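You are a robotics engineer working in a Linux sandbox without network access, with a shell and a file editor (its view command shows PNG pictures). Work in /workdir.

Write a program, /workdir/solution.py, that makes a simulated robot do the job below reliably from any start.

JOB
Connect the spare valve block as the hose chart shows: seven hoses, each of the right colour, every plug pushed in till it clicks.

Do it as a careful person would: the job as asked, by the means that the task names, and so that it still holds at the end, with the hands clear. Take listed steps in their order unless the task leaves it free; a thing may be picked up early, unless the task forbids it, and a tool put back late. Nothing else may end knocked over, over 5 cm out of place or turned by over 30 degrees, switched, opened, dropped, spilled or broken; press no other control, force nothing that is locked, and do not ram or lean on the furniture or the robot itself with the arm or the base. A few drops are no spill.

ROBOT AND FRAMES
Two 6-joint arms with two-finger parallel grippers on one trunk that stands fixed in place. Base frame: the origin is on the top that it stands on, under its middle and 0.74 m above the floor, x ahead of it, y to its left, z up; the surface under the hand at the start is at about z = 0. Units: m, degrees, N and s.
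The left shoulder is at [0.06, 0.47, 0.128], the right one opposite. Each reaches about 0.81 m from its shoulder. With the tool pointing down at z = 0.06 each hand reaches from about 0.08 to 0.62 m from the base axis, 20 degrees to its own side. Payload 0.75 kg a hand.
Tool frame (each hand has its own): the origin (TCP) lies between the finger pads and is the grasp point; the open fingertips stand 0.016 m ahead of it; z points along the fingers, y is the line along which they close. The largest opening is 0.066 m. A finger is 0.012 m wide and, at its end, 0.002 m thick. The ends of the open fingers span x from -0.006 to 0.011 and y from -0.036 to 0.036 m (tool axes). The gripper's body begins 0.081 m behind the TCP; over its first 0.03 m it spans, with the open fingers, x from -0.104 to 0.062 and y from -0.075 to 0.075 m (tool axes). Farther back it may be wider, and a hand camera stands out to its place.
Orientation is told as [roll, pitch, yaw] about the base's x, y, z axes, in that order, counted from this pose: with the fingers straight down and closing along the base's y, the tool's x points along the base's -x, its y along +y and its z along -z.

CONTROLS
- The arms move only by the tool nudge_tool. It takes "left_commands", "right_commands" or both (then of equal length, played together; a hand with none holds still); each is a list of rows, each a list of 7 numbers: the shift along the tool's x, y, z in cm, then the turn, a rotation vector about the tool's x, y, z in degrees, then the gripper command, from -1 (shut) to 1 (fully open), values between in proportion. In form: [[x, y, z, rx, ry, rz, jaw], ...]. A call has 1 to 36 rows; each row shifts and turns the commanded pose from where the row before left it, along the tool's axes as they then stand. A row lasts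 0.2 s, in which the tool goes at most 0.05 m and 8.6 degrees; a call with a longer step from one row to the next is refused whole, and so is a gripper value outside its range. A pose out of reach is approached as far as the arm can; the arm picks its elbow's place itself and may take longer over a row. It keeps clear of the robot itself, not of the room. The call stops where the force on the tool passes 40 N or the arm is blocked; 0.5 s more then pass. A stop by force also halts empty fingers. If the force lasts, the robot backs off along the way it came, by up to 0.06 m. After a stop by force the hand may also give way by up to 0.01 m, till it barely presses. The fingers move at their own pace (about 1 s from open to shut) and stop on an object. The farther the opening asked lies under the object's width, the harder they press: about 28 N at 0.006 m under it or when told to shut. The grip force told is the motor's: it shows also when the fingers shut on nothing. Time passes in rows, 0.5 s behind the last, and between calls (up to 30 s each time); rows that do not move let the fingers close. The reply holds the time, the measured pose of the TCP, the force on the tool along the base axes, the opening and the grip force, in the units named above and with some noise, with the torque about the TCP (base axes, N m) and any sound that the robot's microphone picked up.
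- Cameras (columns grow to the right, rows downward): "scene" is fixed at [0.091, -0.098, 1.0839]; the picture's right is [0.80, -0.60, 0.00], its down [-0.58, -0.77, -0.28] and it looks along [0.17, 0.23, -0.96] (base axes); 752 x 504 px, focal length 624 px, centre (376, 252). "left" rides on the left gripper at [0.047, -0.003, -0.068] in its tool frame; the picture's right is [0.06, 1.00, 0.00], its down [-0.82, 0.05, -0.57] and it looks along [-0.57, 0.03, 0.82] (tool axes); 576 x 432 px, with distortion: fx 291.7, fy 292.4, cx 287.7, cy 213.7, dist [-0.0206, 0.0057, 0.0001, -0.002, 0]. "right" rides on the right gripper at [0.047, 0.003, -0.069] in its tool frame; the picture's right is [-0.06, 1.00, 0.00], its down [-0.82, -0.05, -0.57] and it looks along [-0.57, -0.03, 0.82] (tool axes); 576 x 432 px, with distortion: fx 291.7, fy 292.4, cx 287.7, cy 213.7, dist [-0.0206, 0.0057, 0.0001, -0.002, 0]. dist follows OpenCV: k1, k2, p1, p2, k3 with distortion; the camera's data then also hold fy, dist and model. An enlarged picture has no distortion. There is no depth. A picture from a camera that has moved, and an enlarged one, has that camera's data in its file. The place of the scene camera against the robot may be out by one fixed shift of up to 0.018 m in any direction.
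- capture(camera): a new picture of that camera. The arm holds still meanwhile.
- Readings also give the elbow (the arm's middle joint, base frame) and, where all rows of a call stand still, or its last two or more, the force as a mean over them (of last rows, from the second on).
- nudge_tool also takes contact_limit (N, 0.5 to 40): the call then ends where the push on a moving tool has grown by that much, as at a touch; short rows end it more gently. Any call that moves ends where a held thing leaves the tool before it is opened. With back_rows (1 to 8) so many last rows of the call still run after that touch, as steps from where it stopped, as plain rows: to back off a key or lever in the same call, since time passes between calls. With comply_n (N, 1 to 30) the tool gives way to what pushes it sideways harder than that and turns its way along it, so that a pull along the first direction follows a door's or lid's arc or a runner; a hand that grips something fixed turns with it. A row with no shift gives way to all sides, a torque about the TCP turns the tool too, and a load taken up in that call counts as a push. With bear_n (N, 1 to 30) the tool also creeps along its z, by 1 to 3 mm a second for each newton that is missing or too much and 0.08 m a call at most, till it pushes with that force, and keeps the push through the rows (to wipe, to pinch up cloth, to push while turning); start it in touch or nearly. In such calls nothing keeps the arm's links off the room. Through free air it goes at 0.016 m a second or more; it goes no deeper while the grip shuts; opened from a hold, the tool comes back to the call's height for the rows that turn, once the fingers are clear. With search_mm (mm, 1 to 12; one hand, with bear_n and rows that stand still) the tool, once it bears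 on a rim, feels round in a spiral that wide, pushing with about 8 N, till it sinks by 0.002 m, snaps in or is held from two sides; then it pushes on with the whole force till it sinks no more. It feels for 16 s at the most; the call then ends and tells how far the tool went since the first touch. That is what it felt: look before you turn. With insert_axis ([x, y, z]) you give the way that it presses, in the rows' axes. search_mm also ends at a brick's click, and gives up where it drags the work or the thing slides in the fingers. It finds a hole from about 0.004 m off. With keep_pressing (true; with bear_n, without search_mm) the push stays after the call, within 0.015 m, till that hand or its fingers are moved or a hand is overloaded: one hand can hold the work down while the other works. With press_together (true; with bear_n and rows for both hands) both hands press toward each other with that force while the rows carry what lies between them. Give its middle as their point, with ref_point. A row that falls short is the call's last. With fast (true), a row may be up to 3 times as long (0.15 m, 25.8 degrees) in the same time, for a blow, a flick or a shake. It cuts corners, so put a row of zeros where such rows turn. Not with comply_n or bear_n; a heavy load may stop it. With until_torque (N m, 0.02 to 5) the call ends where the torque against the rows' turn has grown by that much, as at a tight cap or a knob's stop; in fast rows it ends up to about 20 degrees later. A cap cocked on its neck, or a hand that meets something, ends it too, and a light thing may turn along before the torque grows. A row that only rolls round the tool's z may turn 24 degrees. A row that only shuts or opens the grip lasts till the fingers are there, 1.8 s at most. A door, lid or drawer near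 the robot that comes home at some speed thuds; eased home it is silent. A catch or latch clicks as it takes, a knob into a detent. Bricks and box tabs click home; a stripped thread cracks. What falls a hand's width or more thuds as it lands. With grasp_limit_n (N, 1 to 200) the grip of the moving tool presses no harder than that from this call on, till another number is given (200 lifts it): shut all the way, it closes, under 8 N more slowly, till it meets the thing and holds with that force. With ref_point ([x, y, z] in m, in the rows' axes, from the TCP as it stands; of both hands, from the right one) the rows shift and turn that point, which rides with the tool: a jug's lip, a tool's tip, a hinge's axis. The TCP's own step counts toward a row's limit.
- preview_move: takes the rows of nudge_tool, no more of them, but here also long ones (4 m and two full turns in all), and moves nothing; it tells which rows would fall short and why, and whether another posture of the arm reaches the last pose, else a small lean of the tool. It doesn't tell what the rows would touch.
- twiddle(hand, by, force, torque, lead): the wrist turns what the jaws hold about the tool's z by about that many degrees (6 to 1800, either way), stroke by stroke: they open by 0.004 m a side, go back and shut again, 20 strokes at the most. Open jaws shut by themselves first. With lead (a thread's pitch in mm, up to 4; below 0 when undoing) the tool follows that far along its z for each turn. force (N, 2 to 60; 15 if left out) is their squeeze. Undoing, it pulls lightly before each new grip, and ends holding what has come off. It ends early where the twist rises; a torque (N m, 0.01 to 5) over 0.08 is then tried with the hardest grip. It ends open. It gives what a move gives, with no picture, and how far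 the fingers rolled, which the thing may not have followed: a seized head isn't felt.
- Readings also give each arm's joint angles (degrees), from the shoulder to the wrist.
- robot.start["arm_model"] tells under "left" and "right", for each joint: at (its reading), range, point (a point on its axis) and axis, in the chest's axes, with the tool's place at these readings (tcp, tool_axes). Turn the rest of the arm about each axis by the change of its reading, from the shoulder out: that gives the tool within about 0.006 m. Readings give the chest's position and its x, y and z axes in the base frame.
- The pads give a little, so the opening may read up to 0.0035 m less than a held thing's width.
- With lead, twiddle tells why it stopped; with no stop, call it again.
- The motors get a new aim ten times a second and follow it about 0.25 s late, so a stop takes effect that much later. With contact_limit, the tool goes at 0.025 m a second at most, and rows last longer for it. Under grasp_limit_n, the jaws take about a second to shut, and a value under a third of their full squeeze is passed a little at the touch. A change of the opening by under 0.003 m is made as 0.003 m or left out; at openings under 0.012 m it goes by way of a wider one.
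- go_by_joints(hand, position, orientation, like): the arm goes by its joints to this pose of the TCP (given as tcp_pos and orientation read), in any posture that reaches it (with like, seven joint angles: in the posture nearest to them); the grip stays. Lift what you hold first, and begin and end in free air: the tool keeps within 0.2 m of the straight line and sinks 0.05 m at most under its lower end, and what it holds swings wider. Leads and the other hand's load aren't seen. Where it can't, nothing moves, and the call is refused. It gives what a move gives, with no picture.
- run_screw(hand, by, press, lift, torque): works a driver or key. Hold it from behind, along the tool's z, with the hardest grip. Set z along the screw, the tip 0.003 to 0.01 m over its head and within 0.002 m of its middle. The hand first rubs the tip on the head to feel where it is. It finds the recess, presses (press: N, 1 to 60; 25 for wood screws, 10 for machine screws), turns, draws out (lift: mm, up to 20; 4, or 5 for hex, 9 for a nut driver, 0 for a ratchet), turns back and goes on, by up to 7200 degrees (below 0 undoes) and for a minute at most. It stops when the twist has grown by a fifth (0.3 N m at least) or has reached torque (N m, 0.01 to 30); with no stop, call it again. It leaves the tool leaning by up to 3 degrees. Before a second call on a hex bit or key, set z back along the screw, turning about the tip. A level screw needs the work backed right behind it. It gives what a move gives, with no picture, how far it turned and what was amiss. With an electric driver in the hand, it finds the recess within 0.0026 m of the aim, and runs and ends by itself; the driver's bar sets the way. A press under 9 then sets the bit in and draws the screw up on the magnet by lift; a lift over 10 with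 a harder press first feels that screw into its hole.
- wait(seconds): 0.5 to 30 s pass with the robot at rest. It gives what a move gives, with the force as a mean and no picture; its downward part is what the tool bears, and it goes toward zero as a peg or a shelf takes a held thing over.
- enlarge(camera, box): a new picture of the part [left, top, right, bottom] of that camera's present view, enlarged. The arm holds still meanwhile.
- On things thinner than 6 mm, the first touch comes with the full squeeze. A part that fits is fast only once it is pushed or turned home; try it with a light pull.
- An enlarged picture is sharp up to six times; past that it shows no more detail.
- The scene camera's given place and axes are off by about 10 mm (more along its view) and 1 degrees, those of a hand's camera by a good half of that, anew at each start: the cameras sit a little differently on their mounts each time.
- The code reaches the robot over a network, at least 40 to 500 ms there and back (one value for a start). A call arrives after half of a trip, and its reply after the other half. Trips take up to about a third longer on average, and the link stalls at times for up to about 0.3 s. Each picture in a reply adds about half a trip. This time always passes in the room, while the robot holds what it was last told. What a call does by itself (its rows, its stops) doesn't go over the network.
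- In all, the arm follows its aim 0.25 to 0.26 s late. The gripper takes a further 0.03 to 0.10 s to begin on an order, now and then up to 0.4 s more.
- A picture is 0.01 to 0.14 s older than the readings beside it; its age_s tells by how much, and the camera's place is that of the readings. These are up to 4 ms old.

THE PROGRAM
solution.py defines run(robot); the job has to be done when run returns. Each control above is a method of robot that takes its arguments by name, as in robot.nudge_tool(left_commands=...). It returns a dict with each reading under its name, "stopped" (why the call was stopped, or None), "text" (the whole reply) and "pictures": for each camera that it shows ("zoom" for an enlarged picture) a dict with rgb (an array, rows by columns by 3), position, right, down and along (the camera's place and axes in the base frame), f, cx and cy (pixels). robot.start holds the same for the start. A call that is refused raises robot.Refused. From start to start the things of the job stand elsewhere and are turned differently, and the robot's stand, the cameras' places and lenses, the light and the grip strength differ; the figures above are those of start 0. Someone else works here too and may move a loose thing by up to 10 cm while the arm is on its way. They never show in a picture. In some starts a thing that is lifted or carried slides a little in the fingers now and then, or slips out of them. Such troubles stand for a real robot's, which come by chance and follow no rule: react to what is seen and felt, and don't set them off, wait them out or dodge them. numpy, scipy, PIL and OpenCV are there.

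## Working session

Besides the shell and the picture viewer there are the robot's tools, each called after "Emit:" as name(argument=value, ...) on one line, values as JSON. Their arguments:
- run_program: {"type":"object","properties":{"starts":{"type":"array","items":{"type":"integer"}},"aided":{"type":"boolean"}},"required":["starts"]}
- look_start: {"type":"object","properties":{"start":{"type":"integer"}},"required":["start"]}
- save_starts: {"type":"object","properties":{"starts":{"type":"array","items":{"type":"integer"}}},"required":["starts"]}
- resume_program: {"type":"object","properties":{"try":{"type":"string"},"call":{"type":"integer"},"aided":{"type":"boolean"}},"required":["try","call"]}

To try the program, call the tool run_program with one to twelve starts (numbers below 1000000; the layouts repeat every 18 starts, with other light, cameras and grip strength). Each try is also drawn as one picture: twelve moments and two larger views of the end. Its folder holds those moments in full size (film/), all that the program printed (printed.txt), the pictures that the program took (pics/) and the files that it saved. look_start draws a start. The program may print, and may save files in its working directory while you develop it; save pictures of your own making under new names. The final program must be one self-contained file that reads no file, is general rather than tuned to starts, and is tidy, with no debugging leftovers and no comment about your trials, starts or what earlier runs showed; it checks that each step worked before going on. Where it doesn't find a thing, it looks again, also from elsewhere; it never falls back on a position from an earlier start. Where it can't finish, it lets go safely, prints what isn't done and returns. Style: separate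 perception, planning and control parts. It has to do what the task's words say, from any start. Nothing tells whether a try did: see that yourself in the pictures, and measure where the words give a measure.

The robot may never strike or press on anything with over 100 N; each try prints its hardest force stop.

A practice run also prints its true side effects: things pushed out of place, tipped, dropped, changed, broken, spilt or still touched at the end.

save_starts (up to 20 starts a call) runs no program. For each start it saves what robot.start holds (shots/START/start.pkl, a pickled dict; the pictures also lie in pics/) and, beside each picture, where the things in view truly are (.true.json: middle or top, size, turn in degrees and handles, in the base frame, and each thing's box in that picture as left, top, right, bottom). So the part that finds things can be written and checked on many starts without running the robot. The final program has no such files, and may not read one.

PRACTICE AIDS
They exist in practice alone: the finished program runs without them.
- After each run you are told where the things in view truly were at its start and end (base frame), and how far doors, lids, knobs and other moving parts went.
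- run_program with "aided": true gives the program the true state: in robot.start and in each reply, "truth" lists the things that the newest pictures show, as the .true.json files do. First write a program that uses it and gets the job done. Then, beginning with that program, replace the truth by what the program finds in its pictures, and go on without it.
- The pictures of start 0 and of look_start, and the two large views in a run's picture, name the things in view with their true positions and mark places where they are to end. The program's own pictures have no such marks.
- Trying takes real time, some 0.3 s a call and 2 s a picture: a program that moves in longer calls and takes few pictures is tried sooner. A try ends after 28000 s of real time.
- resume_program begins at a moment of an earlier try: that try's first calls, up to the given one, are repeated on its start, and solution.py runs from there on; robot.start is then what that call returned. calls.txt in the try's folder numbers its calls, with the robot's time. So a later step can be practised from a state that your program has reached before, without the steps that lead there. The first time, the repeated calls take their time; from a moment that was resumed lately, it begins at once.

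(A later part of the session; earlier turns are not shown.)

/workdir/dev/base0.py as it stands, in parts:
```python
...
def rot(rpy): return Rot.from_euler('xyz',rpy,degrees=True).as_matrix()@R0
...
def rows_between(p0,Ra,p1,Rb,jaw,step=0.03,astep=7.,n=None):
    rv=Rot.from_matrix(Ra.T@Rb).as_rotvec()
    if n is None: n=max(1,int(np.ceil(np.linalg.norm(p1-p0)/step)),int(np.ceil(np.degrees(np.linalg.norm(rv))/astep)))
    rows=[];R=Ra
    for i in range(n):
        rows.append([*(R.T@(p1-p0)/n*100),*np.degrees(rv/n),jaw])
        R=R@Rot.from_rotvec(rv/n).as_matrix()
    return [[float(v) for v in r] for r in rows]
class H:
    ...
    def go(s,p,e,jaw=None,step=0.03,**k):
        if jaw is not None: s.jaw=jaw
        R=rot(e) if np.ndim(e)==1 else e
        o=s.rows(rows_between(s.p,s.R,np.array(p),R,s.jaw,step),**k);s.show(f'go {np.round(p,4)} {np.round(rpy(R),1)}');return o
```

Emit:
run_program(starts=[0])

```text
start 0: the program ran to its end; ended at 15 s after 15 calls; force stops 0; side effects: none; picture: runs/003_start0/film.png
truly, at the start (base frame, m): blue air hose middle [0.329, 0.375, 0.004]; hose plug middle [0.192, 0.409, 0.007], turned -104.0 degrees; hose plug middle [0.466, 0.341, 0.007], turned -104.0 degrees; blue air hose middle [0.306, 0.305, 0.004]; hose plug middle [0.167, 0.329, 0.007], turned -100.0 degrees; hose plug middle [0.445, 0.282, 0.007], turned -100.0 degrees; blue air hose middle [0.351, 0.256, 0.004]; hose plug middle [0.21, 0.269, 0.007], turned -95.0 degrees; hose plug middle [0.491, 0.244, 0.007], turned -95.0 degrees; blue air hose middle [0.341, 0.187, 0.004]; hose plug middle [0.201, 0.173, 0.007], turned -84.0 degrees; hose plug middle [0.482, 0.201, 0.007], turned -84.0 degrees; black air hose middle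 [0.479, -0.163, 0.004]; hose plug middle [0.341, -0.134, 0.007], turned -103.0 degrees; hose plug middle [0.618, -0.183, 0.007], turned -95.0 degrees; black air hose middle [0.431, -0.104, 0.004]
truly, at the end (base frame, m): blue air hose middle [0.329, 0.375, 0.004]; hose plug middle [0.192, 0.409, 0.007], turned -104.0 degrees; hose plug middle [0.466, 0.341, 0.007], turned -104.0 degrees; blue air hose middle [0.306, 0.305, 0.004]; hose plug middle [0.167, 0.329, 0.007], turned -100.0 degrees; hose plug middle [0.445, 0.282, 0.007], turned -100.0 degrees; blue air hose middle [0.351, 0.256, 0.004]; hose plug middle [0.21, 0.269, 0.007], turned -95.0 degrees; hose plug middle [0.491, 0.244, 0.007], turned -95.0 degrees; blue air hose middle [0.341, 0.187, 0.004]; hose plug middle [0.201, 0.173, 0.007], turned -84.0 degrees; hose plug middle [0.482, 0.201, 0.007], turned -84.0 degrees; black air hose middle [0.479, -0.163, 0.004]; hose plug middle [0.341, -0.134, 0.007], turned -103.0 degrees; hose plug middle [0.618, -0.183, 0.007], turned -95.0 degrees; black air hose middle [0.431, -0.104, 0.004]
txt', 'pics'] True 3.13.15 (main, Aug  5 2026, 12:25:43) [GCC 15.3.0]
['Refused', 'start']
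go [0.25 0.35 0.27] [0. 0. 0.] left 1.9 [0.2529, 0.3478, 0.2693] [-0.2, 0.2, 0.2] F [8.5, -7.1, 6.0] gap 0.066 0.0 q [32.1, -24.1, 0.0, 105.9, 0.4, 98.3, 32.3] None []
time_s: 1.9
left_tcp_pos: [0.2529, 0.3478, 0.2693]
left_orientation: [-0.2, 0.2, 0.2]
left_force: [8.5, -7.1, 6.0]
left_ft_torque: [-0.15, -0.37, 0.05]
left_finger_gap: 0.066
left_grip_force: 0.0
left_joint angles: [32.1, -24.1, 0.0, 105.9, 0.4, 98.3, 32.3]
left_elbow: [0.002, 0.5057, 0.4259]
right_tcp_pos: [0.2878, -0.0379, 0.2693]
right_orientation: [-0.7, 0.3, 0.1]
right_force: [1.0, 0.0, 0.8]
right_ft_torque: [0.03, 0.13, 0.04]
right_finger_gap: 0.066
right_grip_force: 0.0
right_joint angles: [62.2, 34.7, 0.0, 30.0, 0.0, 116.1, 62.1]
right_elbow: [0.1621, -0.2762, 0.3408]
left joints allow a turn about the tool's z of: [200.0, -140.0]
chest position: [0.0001, 0.0, 0.128]
chest axes: [[1.0, 0.0, 0.0], [0.0, 1.0, 0.0], [0.0, 0.0, 1.0]]
go [0.33 0.   0.08] [  0. -30.   0.] right 4.0 [0.3296, -0.0, 0.0906] [1.1, -29.9, -0.8] F [2.0, 2.0, 5.3] gap 0.066 0.0 q [70.0, 32.1, 0.0, 74.6, -30.7, 64.9, 81.7] None []
still right 5.1 [0.3303, 0.0002, 0.0894] [1.1, -30.0, -0.7] F [1.7, 1.9, 5.1] gap 0.066 0.1 q [70.0, 32.3, 0.0, 74.7, -31.0, 64.6, 81.8] None []
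still right 6.3 [0.3301, 0.0001, 0.089] [1.1, -30.0, -0.6] F [0.5, 0.5, 5.7] gap 0.066 0.0 q [70.0, 32.3, 0.0, 74.7, -31.0, 64.6, 81.8] None []
still right 7.4 [0.3301, 0.0001, 0.0884] [1.0, -30.0, -0.6] F [0.8, 0.1, 4.7] gap 0.066 0.0 q [70.0, 32.3, 0.0, 74.8, -31.0, 64.6, 81.8] None []
taken dict_keys(['stopped', 'text', 'taken', 'pictures'])
2.86 times; it has an f, cx and cy of its own {'position': array([0.2558, 0.0016, 0.1237]), 'right': array([0.0516, 0.9977, 0.0452]), 'down': array([ 0.4204, -0.0627,  0.9051]), 'along': array([ 0.9059, -0.0278, -0.4227]), 'f': 835.7, 'cx': 286.1, 'cy': 329.0, 'age_s': 0.024} (435, 576, 3)
go [0.33 0.   0.08] [  0. -30.   0.] right 9.3 [0.3303, -0.0004, 0.0798] [-0.1, -30.3, -0.1] F [-0.9, -4.4, 2.7] gap 0.066 0.1 q [70.2, 33.4, 0.0, 74.8, -31.7, 64.5, 82.3] None []
go [0.33 0.   0.08] [  0. -30.   0.] right 10.4 [0.3289, 0.0001, 0.0785] [-0.1, -29.9, 0.1] F [1.6, 6.2, 5.4] gap 0.066 0.2 q [70.2, 33.4, 0.0, 74.9, -31.3, 64.4, 82.0] None []
go [0.2   0.173 0.04 ] [  0. -20.   0.] left 13.1 [0.198, 0.1818, 0.0438] [0.4, -20.2, 0.0] F [-1.9, 11.4, 1.7] gap 0.066 0.1 q [76.6, 1.9, 0.0, 128.6, -26.8, 48.3, 94.4] None []
```

```bash
cd /workdir; ls -la runs/003_start0 runs/003_start0/*/; cat runs/003_start0/calls.txt; head -c 600 runs/003_start0/printed.txt
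```

```text
runs/003_start0:
total 1304
drwxr-xr-x 4 agent agent    4096 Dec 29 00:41 .
drwxr-xr-x 4 agent agent    4096 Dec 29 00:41 ..
-rw-r--r-- 1 agent agent     276 Jan  1  1970 calls.txt
drwxr-xr-x 2 agent agent    4096 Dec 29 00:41 film
-rw-r--r-- 1 agent agent 1302705 Jan  1  1970 film.png
drwxr-xr-x 2 agent agent    4096 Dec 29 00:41 pics
-rw-r--r-- 1 agent agent    2559 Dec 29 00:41 printed.txt
-rw-r--r-- 1 agent agent    2432 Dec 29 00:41 solution.py

runs/003_start0/film/:
total 3732
drwxr-xr-x 2 agent agent   4096 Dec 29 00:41 .
drwxr-xr-x 4 agent agent   4096 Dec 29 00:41 ..
-rw-r--r-- 1 agent agent 319005 Jan  1  1970 00_0s.png
-rw-r--r-- 1 agent agent 319005 Jan  1  1970 01_0s.png
-rw-r--r-- 1 agent agent 308223 Jan  1  1970 02_5s.png
-rw-r--r-- 1 agent agent 308223 Jan  1  1970 03_5s.png
-rw-r--r-- 1 agent agent 308223 Jan  1  1970 04_5s.png
-rw-r--r-- 1 agent agent 328633 Jan  1  1970 05_8s.png
-rw-r--r-- 1 agent agent 328633 Jan  1  1970 06_8s.png
-rw-r--r-- 1 agent agent 304138 Jan  1  1970 07_13s.png
-rw-r--r-- 1 agent agent 304138 Jan  1  1970 08_13s.png
-rw-r--r-- 1 agent agent 304138 Jan  1  1970 09_13s.png
-rw-r--r-- 1 agent agent 327314 Jan  1  1970 10_15s.png
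-rw-r--r-- 1 agent agent 327314 Jan  1  1970 11_15s.png

runs/003_start0/pics/:
total 4288
drwxr-xr-x 2 agent agent   4096 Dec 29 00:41 .
drwxr-xr-x 4 agent agent   4096 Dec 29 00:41 ..
-rw-r--r-- 1 agent agent    276 Jan  1  1970 000_left.json
-rw-r--r-- 1 agent agent 377704 Jan  1  1970 000_left.png
-rw-r--r-- 1 agent agent    276 Jan  1  1970 000_right.json
-rw-r--r-- 1 agent agent 369849 Jan  1  1970 000_right.png
-rw-r--r-- 1 agent agent    197 Jan  1  1970 000_scene.json
-rw-r--r-- 1 agent agent 561750 Jan  1  1970 000_scene.png
-rw-r--r-- 1 agent agent    276 Jan  1  1970 007_right.json
-rw-r--r-- 1 agent agent 371557 Jan  1  1970 007_right.png
-rw-r--r-- 1 agent agent    199 Jan  1  1970 008_zoom.json
-rw-r--r-- 1 agent agent 346893 Jan  1  1970 008_zoom.png
-rw-r--r-- 1 agent agent    197 Jan  1  1970 009_scene.json
-rw-r--r-- 1 agent agent 571924 Jan  1  1970 009_scene.png
-rw-r--r-- 1 agent agent    277 Jan  1  1970 013_left.json
-rw-r--r-- 1 agent agent 357987 Jan  1  1970 013_left.png
-rw-r--r-- 1 agent agent    196 Jan  1  1970 015_zoom.json
-rw-r--r-- 1 agent agent 339464 Jan  1  1970 015_zoom.png
-rw-r--r-- 1 agent agent    197 Jan  1  1970 016_zoom.json
-rw-r--r-- 1 agent agent 455001 Jan  1  1970 016_zoom.png
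-rw-r--r-- 1 agent agent    197 Jan  1  1970 017_zoom.json
-rw-r--r-- 1 agent agent 569068 Jan  1  1970 017_zoom.png
1 1.9 s nudge_tool
2 4.0 s nudge_tool
3 5.1 s nudge_tool
4 6.3 s nudge_tool
5 7.4 s nudge_tool
6 7.6 s capture
7 7.9 s enlarge
8 8.3 s capture
9 9.3 s nudge_tool
10 10.4 s nudge_tool
11 13.1 s nudge_tool
12 13.3 s capture
13 13.7 s enlarge
14 14.0 s enlarge
15 14.4 s enlarge
/workdir/runs/003_start0 ['.link', 'solution.py', 'printed.txt', 'pics'] True 3.13.15 (main, Aug  5 2026, 12:25:43) [GCC 15.3.0]
['Refused', 'start']
go [0.25 0.35 0.27] [0. 0. 0.] left 1.9 [0.2529, 0.3478, 0.2693] [-0.2, 0.2, 0.2] F [8.5, -7.1, 6.0] gap 0.066 0.0 q [32.1, -24.1, 0.0, 105.9, 0.4, 98.3, 32.3] None []
time_s: 1.9
left_tcp_pos: [0.2529, 0.3478, 0.2693]
left_orientation: [-0.2, 0.2, 0.2]
left_force: [8.5, -7.1, 6.0]
left_ft_torque: [-0.15, -0.37, 0.05]
left_finger_gap: 0.066
left_grip_force: 0.0
left_joint angles: [32.1, -24.1, 0.0, 105.9, 0.4, 98.3, 32.3]
left_elbow: [0.002, 0.50
```

View /workdir/runs/003_start0/film.png

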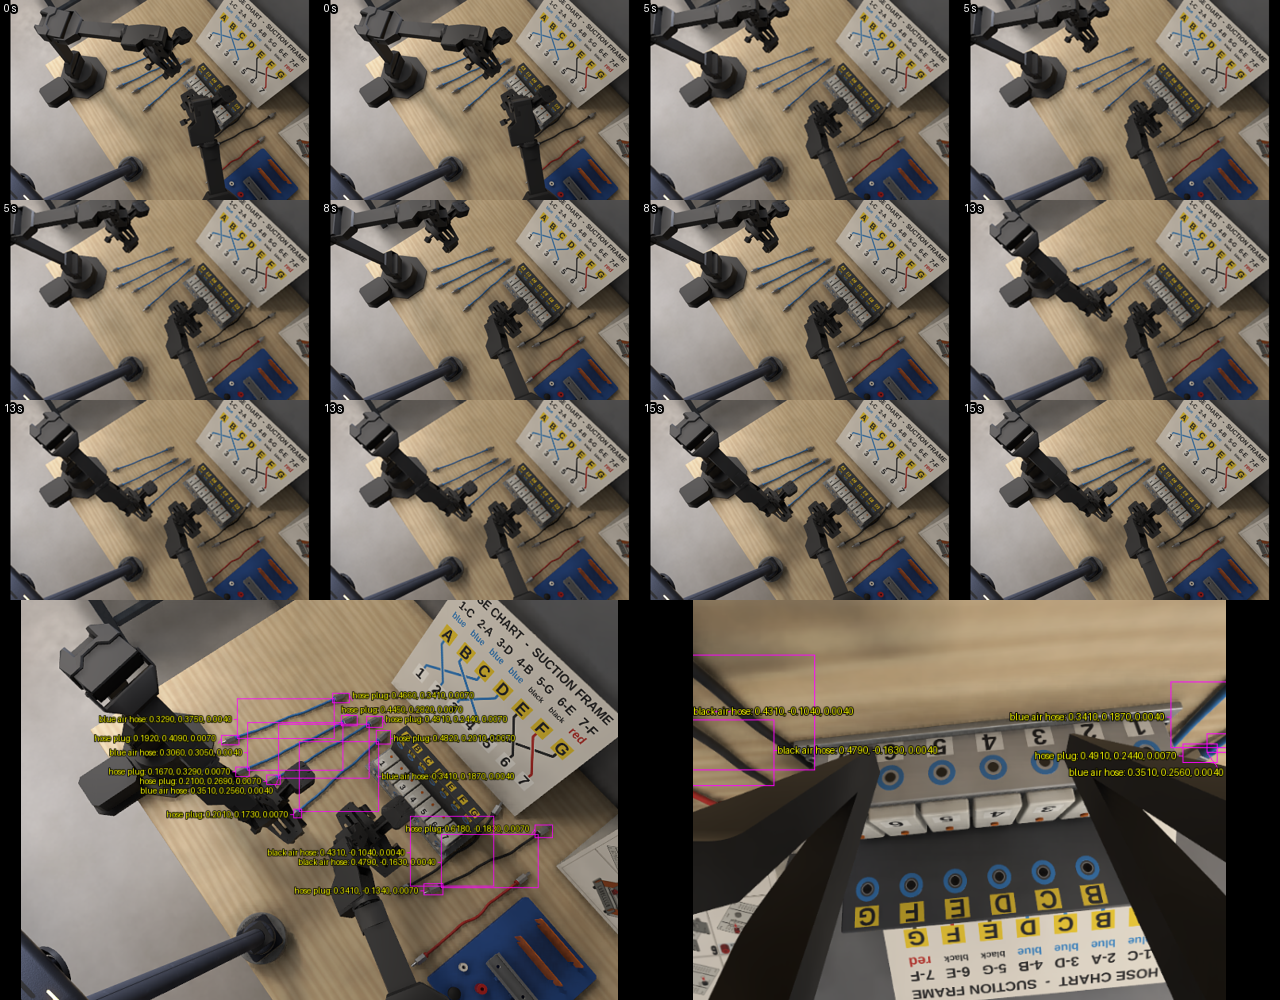

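```bash
cd /workdir; cat > dev/mont.py <<'EOF'
import sys, cv2, numpy as np, os
def mont(files,out,cols=2,w=None,flip=False,label=True):
    ims=[]
    for f in files:
        im=cv2.imread(f) if isinstance(f,str) else f
        if flip: im=np.ascontiguousarray(im[::-1,::-1])
        if w: im=cv2.resize(im,(w,int(im.shape[0]*w/im.shape[1])),interpolation=cv2.INTER_AREA if w<im.shape[1] else cv2.INTER_CUBIC)
        if label and isinstance(f,str): cv2.putText(im,os.path.basename(f)[:-4],(4,16),0,0.5,(0,255,0),1)
        ims.append(im)
    W=max(i.shape[1] for i in ims)
    rows=[]
    for k in range(0,len(ims),cols):
        r=ims[k:k+cols];H=max(i.shape[0] for i in r)
        c=np.zeros((H,W*cols,3),np.uint8)
        for j,i in enumerate(r): c[:i.shape[0],j*W:j*W+i.shape[1]]=i
        rows.append(c)
    cv2.imwrite(out,np.vstack(rows))
if __name__=='__main__':
    import argparse
    a=argparse.ArgumentParser();a.add_argument('f',nargs='+');a.add_argument('-o',default='/workdir/v/a.png');a.add_argument('-c',type=int,default=2);a.add_argument('-w',type=int);a.add_argument('-r',action='store_true')
    a=a.parse_args();mont(a.f,a.o,a.c,a.w,a.r)
EOF
cd runs/003_start0/pics; python3 /workdir/dev/mont.py 007_right.png 008_zoom.png 013_left.png 015_zoom.png 016_zoom.png 017_zoom.png
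```

```text
(no output)
```

View /workdir/v/a.png

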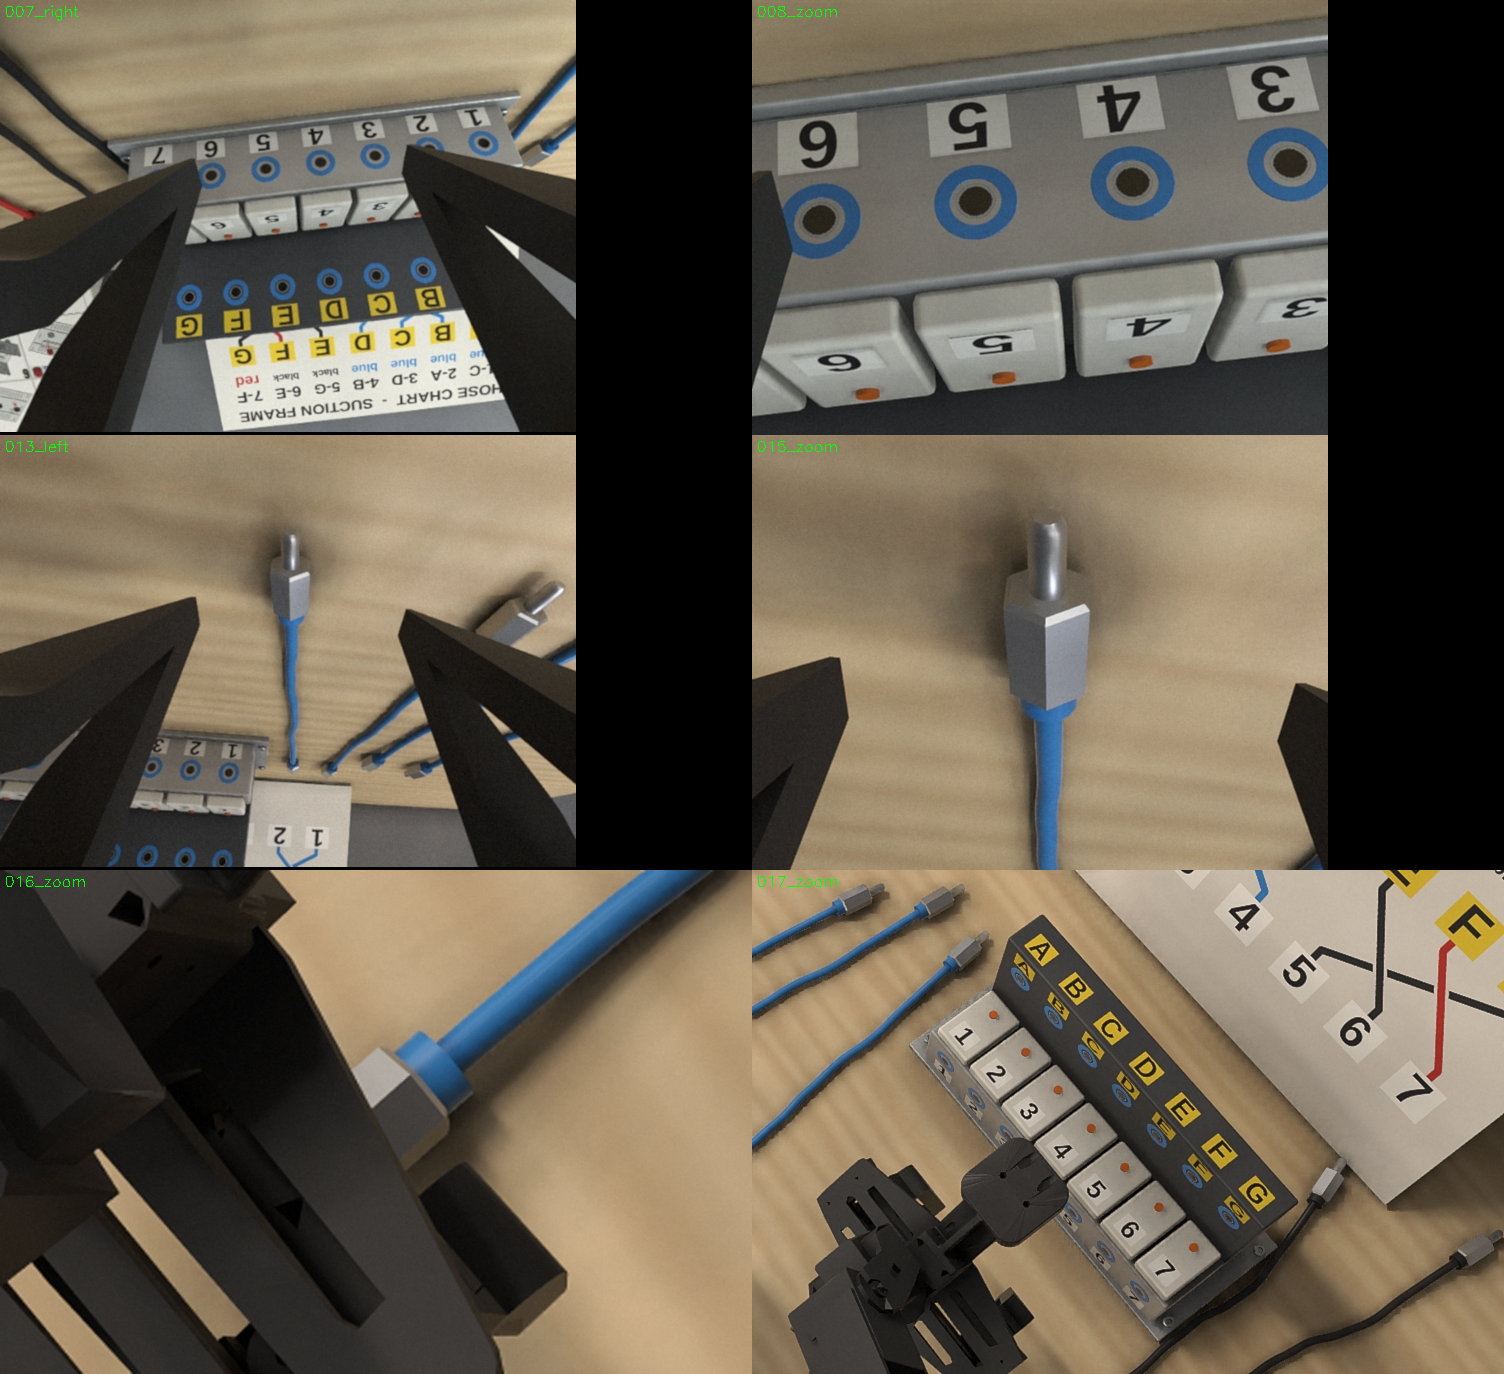

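```bash
cd /workdir; cat dev/base0.py > solution.py; cat >> solution.py <<'EOF'
def run(robot):
    L=H(robot,'left');R=H(robot,'right')
    L.go([0.25,0.35,0.27],[0,0,0])
    for p,e in [([0.25,0.0,0.12],[0,-30,0]),([0.25,-0.08,0.12],[0,-30,20]),([0.30,0.02,0.16],[0,-15,0]),([0.36,0.0,0.20],[0,-10,0]),([0.30,0.0,0.06],[0,-30,0])]:
        R.go(p,e);R.go(p,e);R.rows([[0,0,0,0,0,0,1]]*2)
        robot.capture(camera='right')
        robot.enlarge(camera='right',box=[130,70,450,310])
    R.go([0.33,0.0,0.06],[0,-20,0])
    def d(v,n=1,still=0):
        p=R.p.copy()
        R.rows([[*map(float,R.R.T@np.array(v)/10/n),0,0,0,1]]*n+[[0,0,0,0,0,0,1]]*still)
        print('asked',v,'got',np.round((R.p-p)*1000,1),R.o['right_orientation'],R.o['right_force'])
    d([0,0,0]);d([0,0,0])
    for ax in range(3):
        for a in [1,1,1,-1,-1,-1,3,-3,0.5,0.5,0.5,10,-10,0]:
            v=[0,0,0];v[ax]=a;d(v)
    R.go([0.25,-0.35,0.27],[0,0,0])
    robot.capture(camera='scene')
    robot.enlarge(camera='scene',box=[420,140,620,340])
EOF
```

```text
(no output)
```

Emit:
run_program(starts=[0])

```text
start 0: the program ran to its end; ended at 70 s after 74 calls; force stops 0; side effects: none; picture: runs/004_start0/film.png
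truly, at the start (base frame, m): blue air hose middle [0.329, 0.375, 0.004]; hose plug middle [0.192, 0.409, 0.007], turned -104.0 degrees; hose plug middle [0.466, 0.341, 0.007], turned -104.0 degrees; blue air hose middle [0.306, 0.305, 0.004]; hose plug middle [0.167, 0.329, 0.007], turned -100.0 degrees; hose plug middle [0.445, 0.282, 0.007], turned -100.0 degrees; blue air hose middle [0.351, 0.256, 0.004]; hose plug middle [0.21, 0.269, 0.007], turned -95.0 degrees; hose plug middle [0.491, 0.244, 0.007], turned -95.0 degrees; blue air hose middle [0.341, 0.187, 0.004]; hose plug middle [0.201, 0.173, 0.007], turned -84.0 degrees; hose plug middle [0.482, 0.201, 0.007], turned -84.0 degrees; black air hose middle [0.479, -0.163, 0.004]; hose plug middle [0.341, -0.134, 0.007], turned -103.0 degrees; hose plug middle [0.618, -0.183, 0.007], turned -95.0 degrees; black air hose middle [0.431, -0.104, 0.004]
truly, at the end (base frame, m): blue air hose middle [0.329, 0.375, 0.004]; hose plug middle [0.192, 0.409, 0.007], turned -104.0 degrees; hose plug middle [0.466, 0.341, 0.007], turned -104.0 degrees; blue air hose middle [0.306, 0.305, 0.004]; hose plug middle [0.167, 0.329, 0.007], turned -100.0 degrees; hose plug middle [0.445, 0.282, 0.007], turned -100.0 degrees; blue air hose middle [0.351, 0.256, 0.004]; hose plug middle [0.21, 0.269, 0.007], turned -95.0 degrees; hose plug middle [0.491, 0.244, 0.007], turned -95.0 degrees; blue air hose middle [0.341, 0.187, 0.004]; hose plug middle [0.201, 0.173, 0.007], turned -84.0 degrees; hose plug middle [0.482, 0.201, 0.007], turned -84.0 degrees; black air hose middle [0.479, -0.163, 0.004]; hose plug middle [0.341, -0.134, 0.007], turned -103.0 degrees; hose plug middle [0.618, -0.183, 0.007], turned -95.0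 degrees; black air hose middle [0.431, -0.104, 0.004]
 0, 0] got [0.1 0.  0. ] [2.0, -20.7, -0.2] [-3.7, -7.9, 0.3]
asked [10, 0, 0] got [ 9.5 -0.2  1.6] [2.1, -20.8, -0.2] [-9.3, -19.5, -2.3]
asked [-10, 0, 0] got [-7.1  0.3 -4.6] [1.7, -20.5, -0.2] [3.9, 9.2, 3.6]
asked [0, 0, 0] got [-0.1 -0.3 -0.4] [1.7, -20.5, -0.2] [4.3, 8.7, 3.2]
asked [0, 1, 0] got [-0.6  0.4  0.1] [1.7, -20.5, -0.1] [-3.2, -8.2, -1.8]
asked [0, 1, 0] got [-0.5  0.4  0.1] [1.7, -20.5, -0.1] [-2.8, -9.1, -1.8]
asked [0, 1, 0] got [-0.1  0.3  1. ] [1.8, -20.5, -0.2] [-7.0, -16.5, -3.1]
asked [0, -1, 0] got [0.  0.2 0.2] [1.8, -20.6, -0.2] [-3.8, -9.2, -1.4]
asked [0, -1, 0] got [0.  0.1 0. ] [1.8, -20.6, -0.2] [1.2, 0.0, 0.7]
asked [0, -1, 0] got [ 0.  -0.1 -0.1] [1.8, -20.5, -0.2] [1.2, 3.8, 2.2]
asked [0, 3, 0] got [0.  0.7 0.8] [1.9, -20.6, -0.2] [-6.2, -17.4, -2.6]
asked [0, -3, 0] got [-0.2 -0.3 -0.5] [1.8, -20.6, -0.2] [3.8, 9.2, 3.0]
asked [0, 0.5, 0] got [-0.2 -0.1 -0.4] [1.7, -20.5, -0.2] [4.3, 8.6, 2.3]
asked [0, 0.5, 0] got [ 0.  -0.1 -0.1] [1.7, -20.5, -0.2] [2.0, 3.0, 2.4]
asked [0, 0.5, 0] got [-0.1  0.1 -0.1] [1.7, -20.5, -0.2] [-2.4, -7.0, -0.1]
asked [0, 10, 0] got [-0.2  8.4  3.9] [2.1, -20.8, -0.3] [-8.7, -19.8, -1.9]
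asked [0, -10, 0] got [ -0.5  -7.3 -13.3] [0.7, -20.2, 0.2] [6.5, 17.3, 1.2]
asked [0, 0, 0] got [-0.3 -1.  -1. ] [0.6, -20.1, 0.3] [7.9, 18.9, 0.2]
asked [0, 0, 1] got [ 0.  -0.1  0. ] [0.6, -20.1, 0.2] [3.1, 8.5, -2.6]
asked [0, 0, 1] got [0.1 0.  0.3] [0.6, -20.1, 0.2] [1.9, 4.4, -5.0]
asked [0, 0, 1] got [0.  0.  0.2] [0.6, -20.1, 0.2] [6.1, 13.0, -3.5]
asked [0, 0, -1] got [ 0.1  0.  -0.1] [0.6, -20.1, 0.2] [7.2, 15.7, -1.8]
asked [0, 0, -1] got [-0.1 -0.1  0.2] [0.6, -20.1, 0.2] [2.9, 5.8, -2.9]
asked [0, 0, -1] got [0.  0.1 0.2] [0.6, -20.1, 0.2] [3.7, 7.3, -1.5]
asked [0, 0, 3] got [0.1 0.  0.3] [0.6, -20.1, 0.2] [4.0, 8.9, -3.7]
asked [0, 0, -3] got [ 0.  -0.1  0.1] [0.7, -20.1, 0.2] [7.9, 17.0, -0.2]
asked [0, 0, 0.5] got [-0.1  0.   0.1] [0.7, -20.1, 0.2] [3.0, 8.1, -1.2]
asked [0, 0, 0.5] got [0.1 0.  0.1] [0.7, -20.2, 0.2] [2.4, 5.0, -3.1]
asked [0, 0, 0.5] got [0.  0.  0.2] [0.7, -20.2, 0.2] [2.2, 5.1, -2.9]
asked [0, 0, 10] got [-0.3 -1.7  2.6] [0.0, -20.0, 0.4] [-1.9, -2.1, -7.5]
asked [0, 0, -10] got [0.6 2.6 0.8] [0.7, -20.2, 0.2] [5.7, 15.0, 1.7]
asked [0, 0, 0] got [ 0.   0.  -0.1] [0.8, -20.2, 0.2] [5.5, 14.0, 0.8]
go [ 0.25 -0.35  0.27] [0. 0. 0.] right 69.3 [0.25, -0.3527, 0.2654] [1.0, 0.2, 0.1] F [2.9, 2.8, -4.1] gap 0.066 0.2 q [30.8, -25.4, 0.0, 107.6, 1.0, 97.5, 30.7] None []
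```

```bash
cd /workdir/runs/004_start0; cut -c1-200 printed.txt | head -32; ls pics/*.png
```

```text
go [0.25 0.35 0.27] [0. 0. 0.] left 1.9 [0.2529, 0.3478, 0.2693] [-0.2, 0.2, 0.2] F [8.5, -7.1, 6.0] gap 0.066 0.0 q [32.1, -24.1, 0.0, 105.9, 0.4, 98.3, 32.3] None []
go [0.25 0.   0.12] [  0. -30.   0.] right 3.8 [0.249, -0.001, 0.1275] [0.7, -30.0, -0.6] F [1.5, 3.7, 4.8] gap 0.066 0.0 q [79.2, 25.9, 0.0, 77.9, -30.9, 72.3, 88.1] None []
go [0.25 0.   0.12] [  0. -30.   0.] right 4.7 [0.2495, -0.0002, 0.1198] [-0.2, -30.2, 0.2] F [-1.9, -12.9, -1.0] gap 0.066 0.0 q [79.3, 26.7, 0.0, 78.1, -31.3, 71.9, 88.1] None []
go [ 0.25 -0.08  0.12] [  0. -30.  20.] right 7.9 [0.2503, -0.077, 0.1074] [-1.5, -29.3, 20.2] F [3.9, 15.2, -1.6] gap 0.066 0.0 q [75.1, 9.4, 0.0, 106.9, -31.9, 51.7, 72.6] None []
go [ 0.25 -0.08  0.12] [  0. -30.  20.] right 8.8 [0.2502, -0.0823, 0.12] [0.2, -30.1, 20.5] F [2.3, 14.9, -2.0] gap 0.066 0.0 q [74.7, 6.5, 0.0, 108.5, -31.5, 50.7, 71.2] None []
go [0.3  0.02 0.16] [  0. -15.   0.] right 12.4 [0.2983, 0.0164, 0.1734] [1.4, -15.5, 0.0] F [-8.5, -22.7, -7.9] gap 0.066 0.1 q [69.0, 33.8, 0.0, 52.0, -13.9, 87.2, 68.6] None []
go [0.3  0.02 0.16] [  0. -15.   0.] right 13.3 [0.3004, 0.0219, 0.1602] [-0.1, -14.8, 0.0] F [-9.8, -24.5, -8.9] gap 0.066 0.0 q [69.0, 37.0, 0.0, 49.0, -13.8, 88.8, 68.6] None []
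go [0.36 0.   0.2 ] [  0. -10.   0.] right 16.5 [0.359, 0.0009, 0.1999] [0.2, -10.4, -0.4] F [-12.2, -22.7, -8.9] gap 0.066 0.0 q [60.8, 45.9, 0.0, 24.2, -9.2, 104.5, 58.4] None []
go [0.36 0.   0.2 ] [  0. -10.   0.] right 17.5 [0.3601, 0.0005, 0.1995] [-0.2, -9.6, -0.1] F [-8.7, -16.0, -5.3] gap 0.066 0.1 q [60.5, 48.8, 0.0, 18.4, -8.8, 108.0, 57.4] None []
go [0.3  0.   0.06] [  0. -30.   0.] right 21.3 [0.3023, -0.0026, 0.0477] [-1.5, -29.5, 0.6] F [4.0, 14.7, -0.6] gap 0.066 0.1 q [73.0, 34.3, 0.0, 79.4, -32.5, 62.3, 87.2] None []
go [0.3  0.   0.06] [  0. -30.   0.] right 22.2 [0.2999, -0.0014, 0.0524] [-0.7, -29.9, 0.4] F [5.5, 17.6, -4.2] gap 0.066 0.2 q [73.4, 33.6, 0.0, 79.8, -32.8, 62.2, 87.7] None []
go [0.33 0.   0.06] [  0. -20.   0.] right 25.1 [0.3272, 0.0007, 0.0755] [1.6, -20.9, 0.0] F [-5.2, -15.9, -2.6] gap 0.066 0.1 q [67.1, 33.8, 0.0, 72.2, -20.4, 65.5, 74.0] None []
asked [0, 0, 0] got [0.1 0.6 0.8] [1.8, -20.7, -0.1] [-6.9, -15.1, -3.8]
asked [0, 0, 0] got [0.1 0.1 0.1] [1.8, -20.7, -0.1] [-5.9, -13.7, -2.7]
asked [1, 0, 0] got [ 0.9 -0.3  0.3] [1.8, -20.7, -0.1] [-7.7, -15.8, -2.2]
asked [1, 0, 0] got [1.6 0.7 1.4] [2.0, -20.8, -0.2] [-8.6, -17.8, -3.1]
asked [1, 0, 0] got [ 1.  -0.4  0.2] [2.0, -20.8, -0.2] [-7.7, -17.4, -1.7]
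asked [-1, 0, 0] got [0.1 0.1 0.1] [2.0, -20.8, -0.2] [-5.5, -11.1, 0.4]
asked [-1, 0, 0] got [ 0.   0.1 -0.1] [2.0, -20.8, -0.3] [-1.7, -4.7, 1.3]
asked [-1, 0, 0] got [-0.3  0.1 -0.1] [2.0, -20.8, -0.2] [-2.5, -5.7, 0.8]
asked [3, 0, 0] got [ 0.4 -0.1  0. ] [2.0, -20.8, -0.2] [-7.6, -17.3, -1.9]
asked [-3, 0, 0] got [0.1 0.  0. ] [2.0, -20.8, -0.2] [-1.1, -4.0, 3.3]
asked [0.5, 0, 0] got [-0.1  0.  -0.1] [2.0, -20.8, -0.2] [-0.5, 0.6, 2.0]
asked [0.5, 0, 0] got [ 0.   0.  -0.2] [2.0, -20.7, -0.2] [-4.3, -8.8, 0.8]
asked [0.5, 0, 0] got [0.1 0.  0. ] [2.0, -20.7, -0.2] [-3.7, -7.9, 0.3]
asked [10, 0, 0] got [ 9.5 -0.2  1.6] [2.1, -20.8, -0.2] [-9.3, -19.5, -2.3]
asked [-10, 0, 0] got [-7.1  0.3 -4.6] [1.7, -20.5, -0.2] [3.9, 9.2, 3.6]
asked [0, 0, 0] got [-0.1 -0.3 -0.4] [1.7, -20.5, -0.2] [4.3, 8.7, 3.2]
asked [0, 1, 0] got [-0.6  0.4  0.1] [1.7, -20.5, -0.1] [-3.2, -8.2, -1.8]
asked [0, 1, 0] got [-0.5  0.4  0.1] [1.7, -20.5, -0.1] [-2.8, -9.1, -1.8]
asked [0, 1, 0] got [-0.1  0.3  1. ] [1.8, -20.5, -0.2] [-7.0, -16.5, -3.1]
asked [0, -1, 0] got [0.  0.2 0.2] [1.8, -20.6, -0.2] [-3.8, -9.2, -1.4]
pics/000_left.png
pics/000_right.png
pics/000_scene.png
pics/006_right.png
pics/007_zoom.png
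pics/011_right.png
pics/012_zoom.png
pics/017_right.png
pics/018_zoom.png
pics/023_right.png
pics/024_zoom.png
pics/029_right.png
pics/030_zoom.png
pics/085_scene.png
pics/086_zoom.png
```

```bash
cd /workdir; cat > dev/kin.py <<'EOF'
import numpy as np, pickle, atexit
from scipy.spatial.transform import Rotation as Rot
J6=[0,1,3,4,5,6]
class Kin:
    def __init__(s,start,name):
        m=start['arm_model'][name]
        s.at=np.radians(m['at'])[J6]; s.pt=np.array(m['point'])[J6]+start['chest position']
        ax=np.array(m['axis'])[J6]; s.ax=ax/np.linalg.norm(ax,axis=1)[:,None]
        s.tcp=np.array(m['tcp'])+start['chest position']; s.R=Rot.from_matrix(np.array(m['tool_axes']).T).as_matrix()
        s.rng=np.radians(m['range'])[J6]
    def fk(s,q,jac=False):
        R=np.eye(3);t=np.zeros(3);A=[];P=[]
        for i in range(6):
            A.append(R@s.ax[i]);P.append(R@s.pt[i]+t)
            Ri=Rot.from_rotvec(s.ax[i]*(q[i]-s.at[i])).as_matrix()
            t=t+R@(s.pt[i]-Ri@s.pt[i]);R=R@Ri
        p=R@s.tcp+t
        if not jac: return p,R@s.R
        A=np.array(A);P=np.array(P)
        return p,R@s.R,np.vstack([np.cross(A,p-P).T,A.T])
    def ik(s,p,R,q):
        q=np.array(q,float)
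        for _ in range(50):
            pp,RR,J=s.fk(q,True)
            e=np.r_[p-pp,Rot.from_matrix(R@RR.T).as_rotvec()]
            if np.abs(e).max()<1e-7: break
            d=np.linalg.solve(J.T@J+1e-6*np.eye(6),J.T@e)
            q+=d*min(1,0.3/np.abs(d).max())
        return q
class Log:
    def __init__(s,robot):
        s._r=robot;s.log=[('start',{},s.strip(robot.start))];s.start=robot.start;s.Refused=robot.Refused
    @staticmethod
    def strip(o):
        o=dict(o);o['pictures']={c:{k:v for k,v in p.items() if k!='rgb'} for c,p in o.get('pictures',{}).items()};return o
    def __getattr__(s,n):
        def f(**k):
            o=getattr(s._r,n)(**k);s.log.append((n,k,s.strip(o)));return o
        return f
    def save(s): pickle.dump(s.log,open('log.pkl','wb'))
EOF
cat dev/base0.py dev/kin.py > solution.py; cat >> solution.py <<'EOF'
class C(H):
    def __init__(s,robot,name):
        super().__init__(robot,name); s.k=Kin(robot.start,name); s.cp=s.p.copy(); s.cR=s.R.copy(); s.qc=s.k.ik(s.cp,s.cR,s.k.at); s.rec=[]
    def cmd(s,p,R,still=0,**k):
        rows=rows_between(s.cp,s.cR,np.array(p),R,s.jaw)+[[0,0,0,0,0,0,s.jaw]]*still
        s.rows(rows,**k); s.cp=np.array(p); s.cR=R; s.qc=s.k.ik(s.cp,s.cR,s.qc)
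        n=s.n;o=s.o
        s.rec.append(dict(qc=s.qc,q=np.radians(o[n+'_joint angles'])[J6],p=s.p,R=s.R,F=o[n+'_force'],T=o[n+'_ft_torque'],t=o['time_s']))
    def cmdq(s,q,**k): s.cmd(*s.k.fk(q),**k)
def run(robot):
    robot=Log(robot)
    L=C(robot,'left');R=C(robot,'right')
    L.cmd([0.25,0.35,0.27],rot([0,0,0]))
    R.cmd([0.33,0.0,0.10],rot([0,-25,0]))
    q0=R.qc.copy()
    for j in range(6):
        for a in list(np.arange(0.3,2.5,0.3))+list(np.arange(2.1,-2.5,-0.3))+[-1.5,-1,-0.5,0]:
            q=q0.copy();q[j]+=np.radians(a);R.cmdq(q)
    pickle.dump(R.rec,open('rec.pkl','wb'));robot.save()
EOF
```

```text
(no output)
```

Emit:
run_program(starts=[0])

```text
start 0: the program ran to its end; ended at 161 s after 170 calls; force stops 0; side effects: none; picture: runs/005_start0/film.png
truly, at the start (base frame, m): blue air hose middle [0.329, 0.375, 0.004]; hose plug middle [0.192, 0.409, 0.007], turned -104.0 degrees; hose plug middle [0.466, 0.341, 0.007], turned -104.0 degrees; blue air hose middle [0.306, 0.305, 0.004]; hose plug middle [0.167, 0.329, 0.007], turned -100.0 degrees; hose plug middle [0.445, 0.282, 0.007], turned -100.0 degrees; blue air hose middle [0.351, 0.256, 0.004]; hose plug middle [0.21, 0.269, 0.007], turned -95.0 degrees; hose plug middle [0.491, 0.244, 0.007], turned -95.0 degrees; blue air hose middle [0.341, 0.187, 0.004]; hose plug middle [0.201, 0.173, 0.007], turned -84.0 degrees; hose plug middle [0.482, 0.201, 0.007], turned -84.0 degrees; black air hose middle [0.479, -0.163, 0.004]; hose plug middle [0.341, -0.134, 0.007], turned -103.0 degrees; hose plug middle [0.618, -0.183, 0.007], turned -95.0 degrees; black air hose middle [0.431, -0.104, 0.004]
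truly, at the end (base frame, m): blue air hose middle [0.329, 0.375, 0.004]; hose plug middle [0.192, 0.409, 0.007], turned -104.0 degrees; hose plug middle [0.466, 0.341, 0.007], turned -104.0 degrees; blue air hose middle [0.306, 0.305, 0.004]; hose plug middle [0.167, 0.329, 0.007], turned -100.0 degrees; hose plug middle [0.445, 0.282, 0.007], turned -100.0 degrees; blue air hose middle [0.351, 0.256, 0.004]; hose plug middle [0.21, 0.269, 0.007], turned -95.0 degrees; hose plug middle [0.491, 0.244, 0.007], turned -95.0 degrees; blue air hose middle [0.341, 0.187, 0.004]; hose plug middle [0.201, 0.173, 0.007], turned -84.0 degrees; hose plug middle [0.482, 0.201, 0.007], turned -84.0 degrees; black air hose middle [0.479, -0.163, 0.004]; hose plug middle [0.341, -0.134, 0.007], turned -103.0 degrees; hose plug middle [0.618, -0.183, 0.007], turned -95.0 degrees; black air hose middle [0.431, -0.104, 0.004]
```

```bash
cd /workdir; python3 -c "import matplotlib" ; which gcc g++; cat > dev/plot.py <<'EOF'
import numpy as np, cv2
COL=[(200,0,0),(0,0,220),(0,150,0),(0,140,255),(180,0,180),(120,120,0),(0,0,0)]
def plot(series,title='',W=400,Hh=280,line=True):
    im=np.full((Hh,W,3),255,np.uint8)
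    xs=np.concatenate([np.asarray(s[0],float) for s in series]);ys=np.concatenate([np.asarray(s[1],float) for s in series])
    x0,x1,y0,y1=xs.min(),xs.max()+1e-9,ys.min(),ys.max()+1e-9
    f=lambda x,y:(int(45+(x-x0)/(x1-x0)*(W-55)),int(Hh-20-(y-y0)/(y1-y0)*(Hh-40)))
    for v in np.linspace(y0,y1,5): cv2.line(im,f(x0,v),f(x1,v),(225,225,225));cv2.putText(im,f'{v:.3g}',(0,f(x0,v)[1]+4),0,0.38,(0,0,0))
    for v in np.linspace(x0,x1,5): cv2.line(im,f(v,y0),f(v,y1),(225,225,225));cv2.putText(im,f'{v:.3g}',(f(v,y0)[0]-14,Hh-4),0,0.38,(0,0,0))
    for k,s in enumerate(series):
        P=[f(x,y) for x,y in zip(s[0],s[1])]
        if line: cv2.polylines(im,[np.array(P)],False,COL[k%7])
        for p in P: cv2.circle(im,p,2,COL[k%7],-1)
    cv2.putText(im,title,(50,13),0,0.45,(0,0,0));return im
def grid(ims,cols,out='/workdir/v/a.png'):
    ims=list(ims)
    while len(ims)%cols: ims.append(np.full_like(ims[0],255))
    cv2.imwrite(out,np.vstack([np.hstack(ims[i:i+cols]) for i in range(0,len(ims),cols)]))
EOF
cat > dev/an1.py <<'EOF'
import sys;sys.path.insert(0,'dev')
from kin import *;from plot import *
rec=pickle.load(open('runs/005_start0/rec.pkl','rb'));log=pickle.load(open('runs/005_start0/log.pkl','rb'))
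k=Kin(log[0][2],'right')
qc=np.degrees([r['qc'] for r in rec]);q=np.degrees([r['q'] for r in rec])
qi=np.degrees([k.ik(r['p'],r['R'],r['q']) for r in rec])
print('ik-read',(qi-q).mean(0),(qi-q).std(0))
tau=np.array([k.fk(r['q'],True)[2].T@np.r_[r['F'],r['T']] for r in rec])
n=(len(rec)-1)//6
ims=[]
for j in range(6):
    s=slice(1+j*n-1,1+(j+1)*n)
    ims.append(plot([(qc[s,j]-qc[0,j],qi[s,j]-qc[0,j])],f'j{j} q vs qc'))
for j in range(6):
    ims.append(plot([((qc-qi)[:,j],tau[:,j])],f'j{j} tau vs qc-q',line=False))
    print(j,np.polyfit(np.radians((qc-qi)[:,j]),tau[:,j],1))
grid(ims,3)
EOF
python3 dev/an1.py
```

```text
ik-read [ 0.00737737 -0.00539598  0.01064832  0.00150375 -0.00134565  0.0254712 ] [0.02784277 0.04370264 0.06890298 0.0473219  0.0664099  0.04819703]
0 [-91.65483271  -0.41315496]
1 [-46.92147162   0.0741181 ]
2 [-267.50220757    0.58280795]
3 [-9.8155578   0.04118203]
4 [-101.8942615     0.34488068]
5 [-2.6116114   0.00367279]Traceback (most recent call last):
  File "<string>", line 1, in <module>
    import matplotlib
ModuleNotFoundError: No module named 'matplotlib'
which: no gcc in (/usr/local/sbin:/usr/local/bin:/usr/sbin:/usr/bin:/sbin:/bin)
which: no g++ in (/usr/local/sbin:/usr/local/bin:/usr/sbin:/usr/bin:/sbin:/bin)
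```

View /workdir/v/a.png

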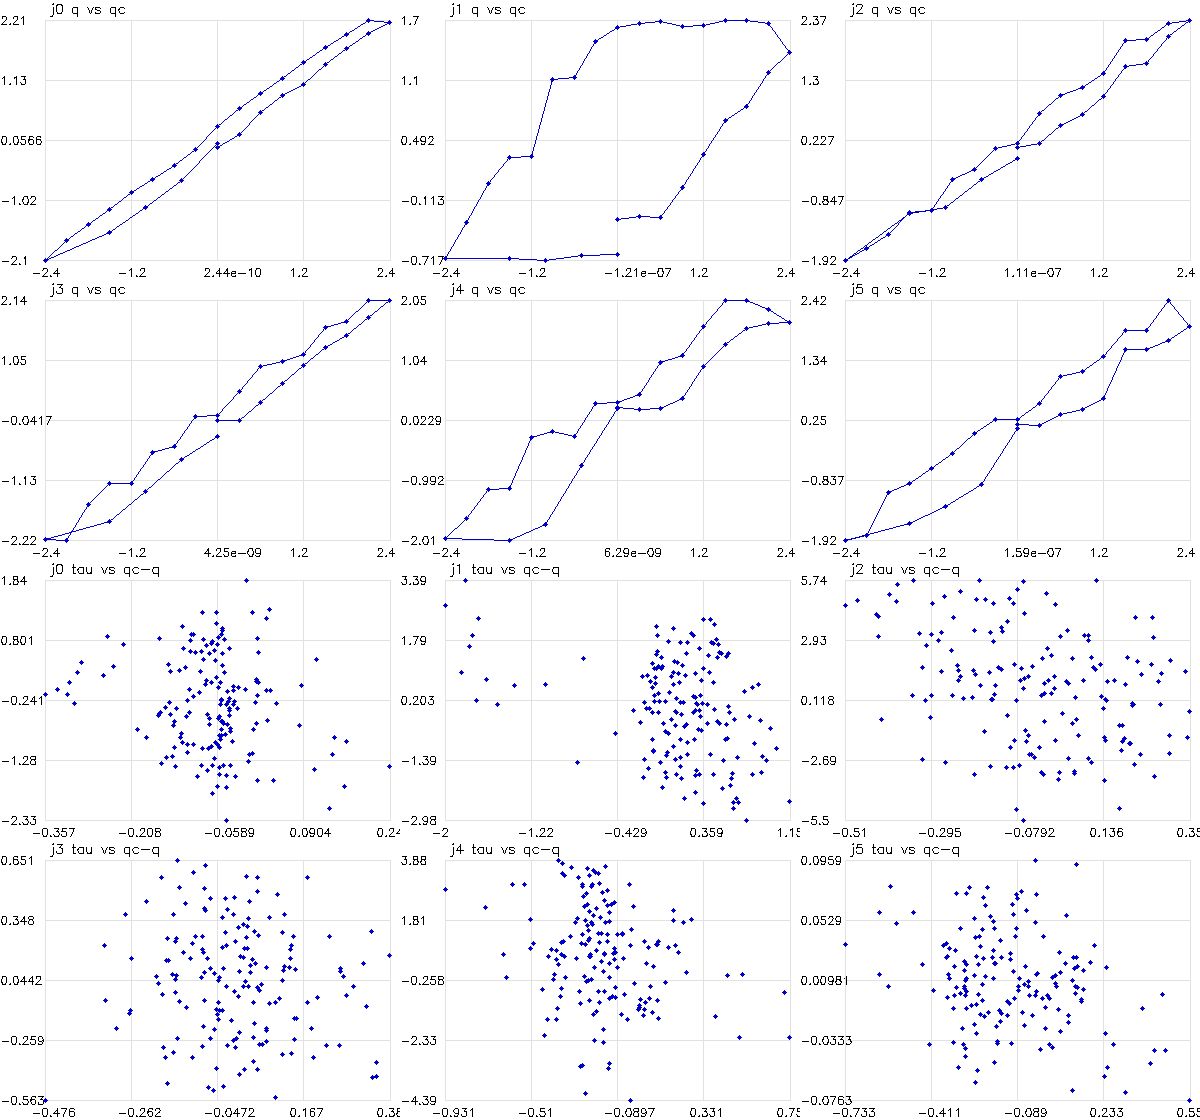

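```bash
cd /workdir/runs/004_start0/pics; python3 /workdir/dev/mont.py 007_zoom.png 012_zoom.png 018_zoom.png 024_zoom.png 030_zoom.png 086_zoom.png -c 3 -w 576
```

```text
(no output)
```

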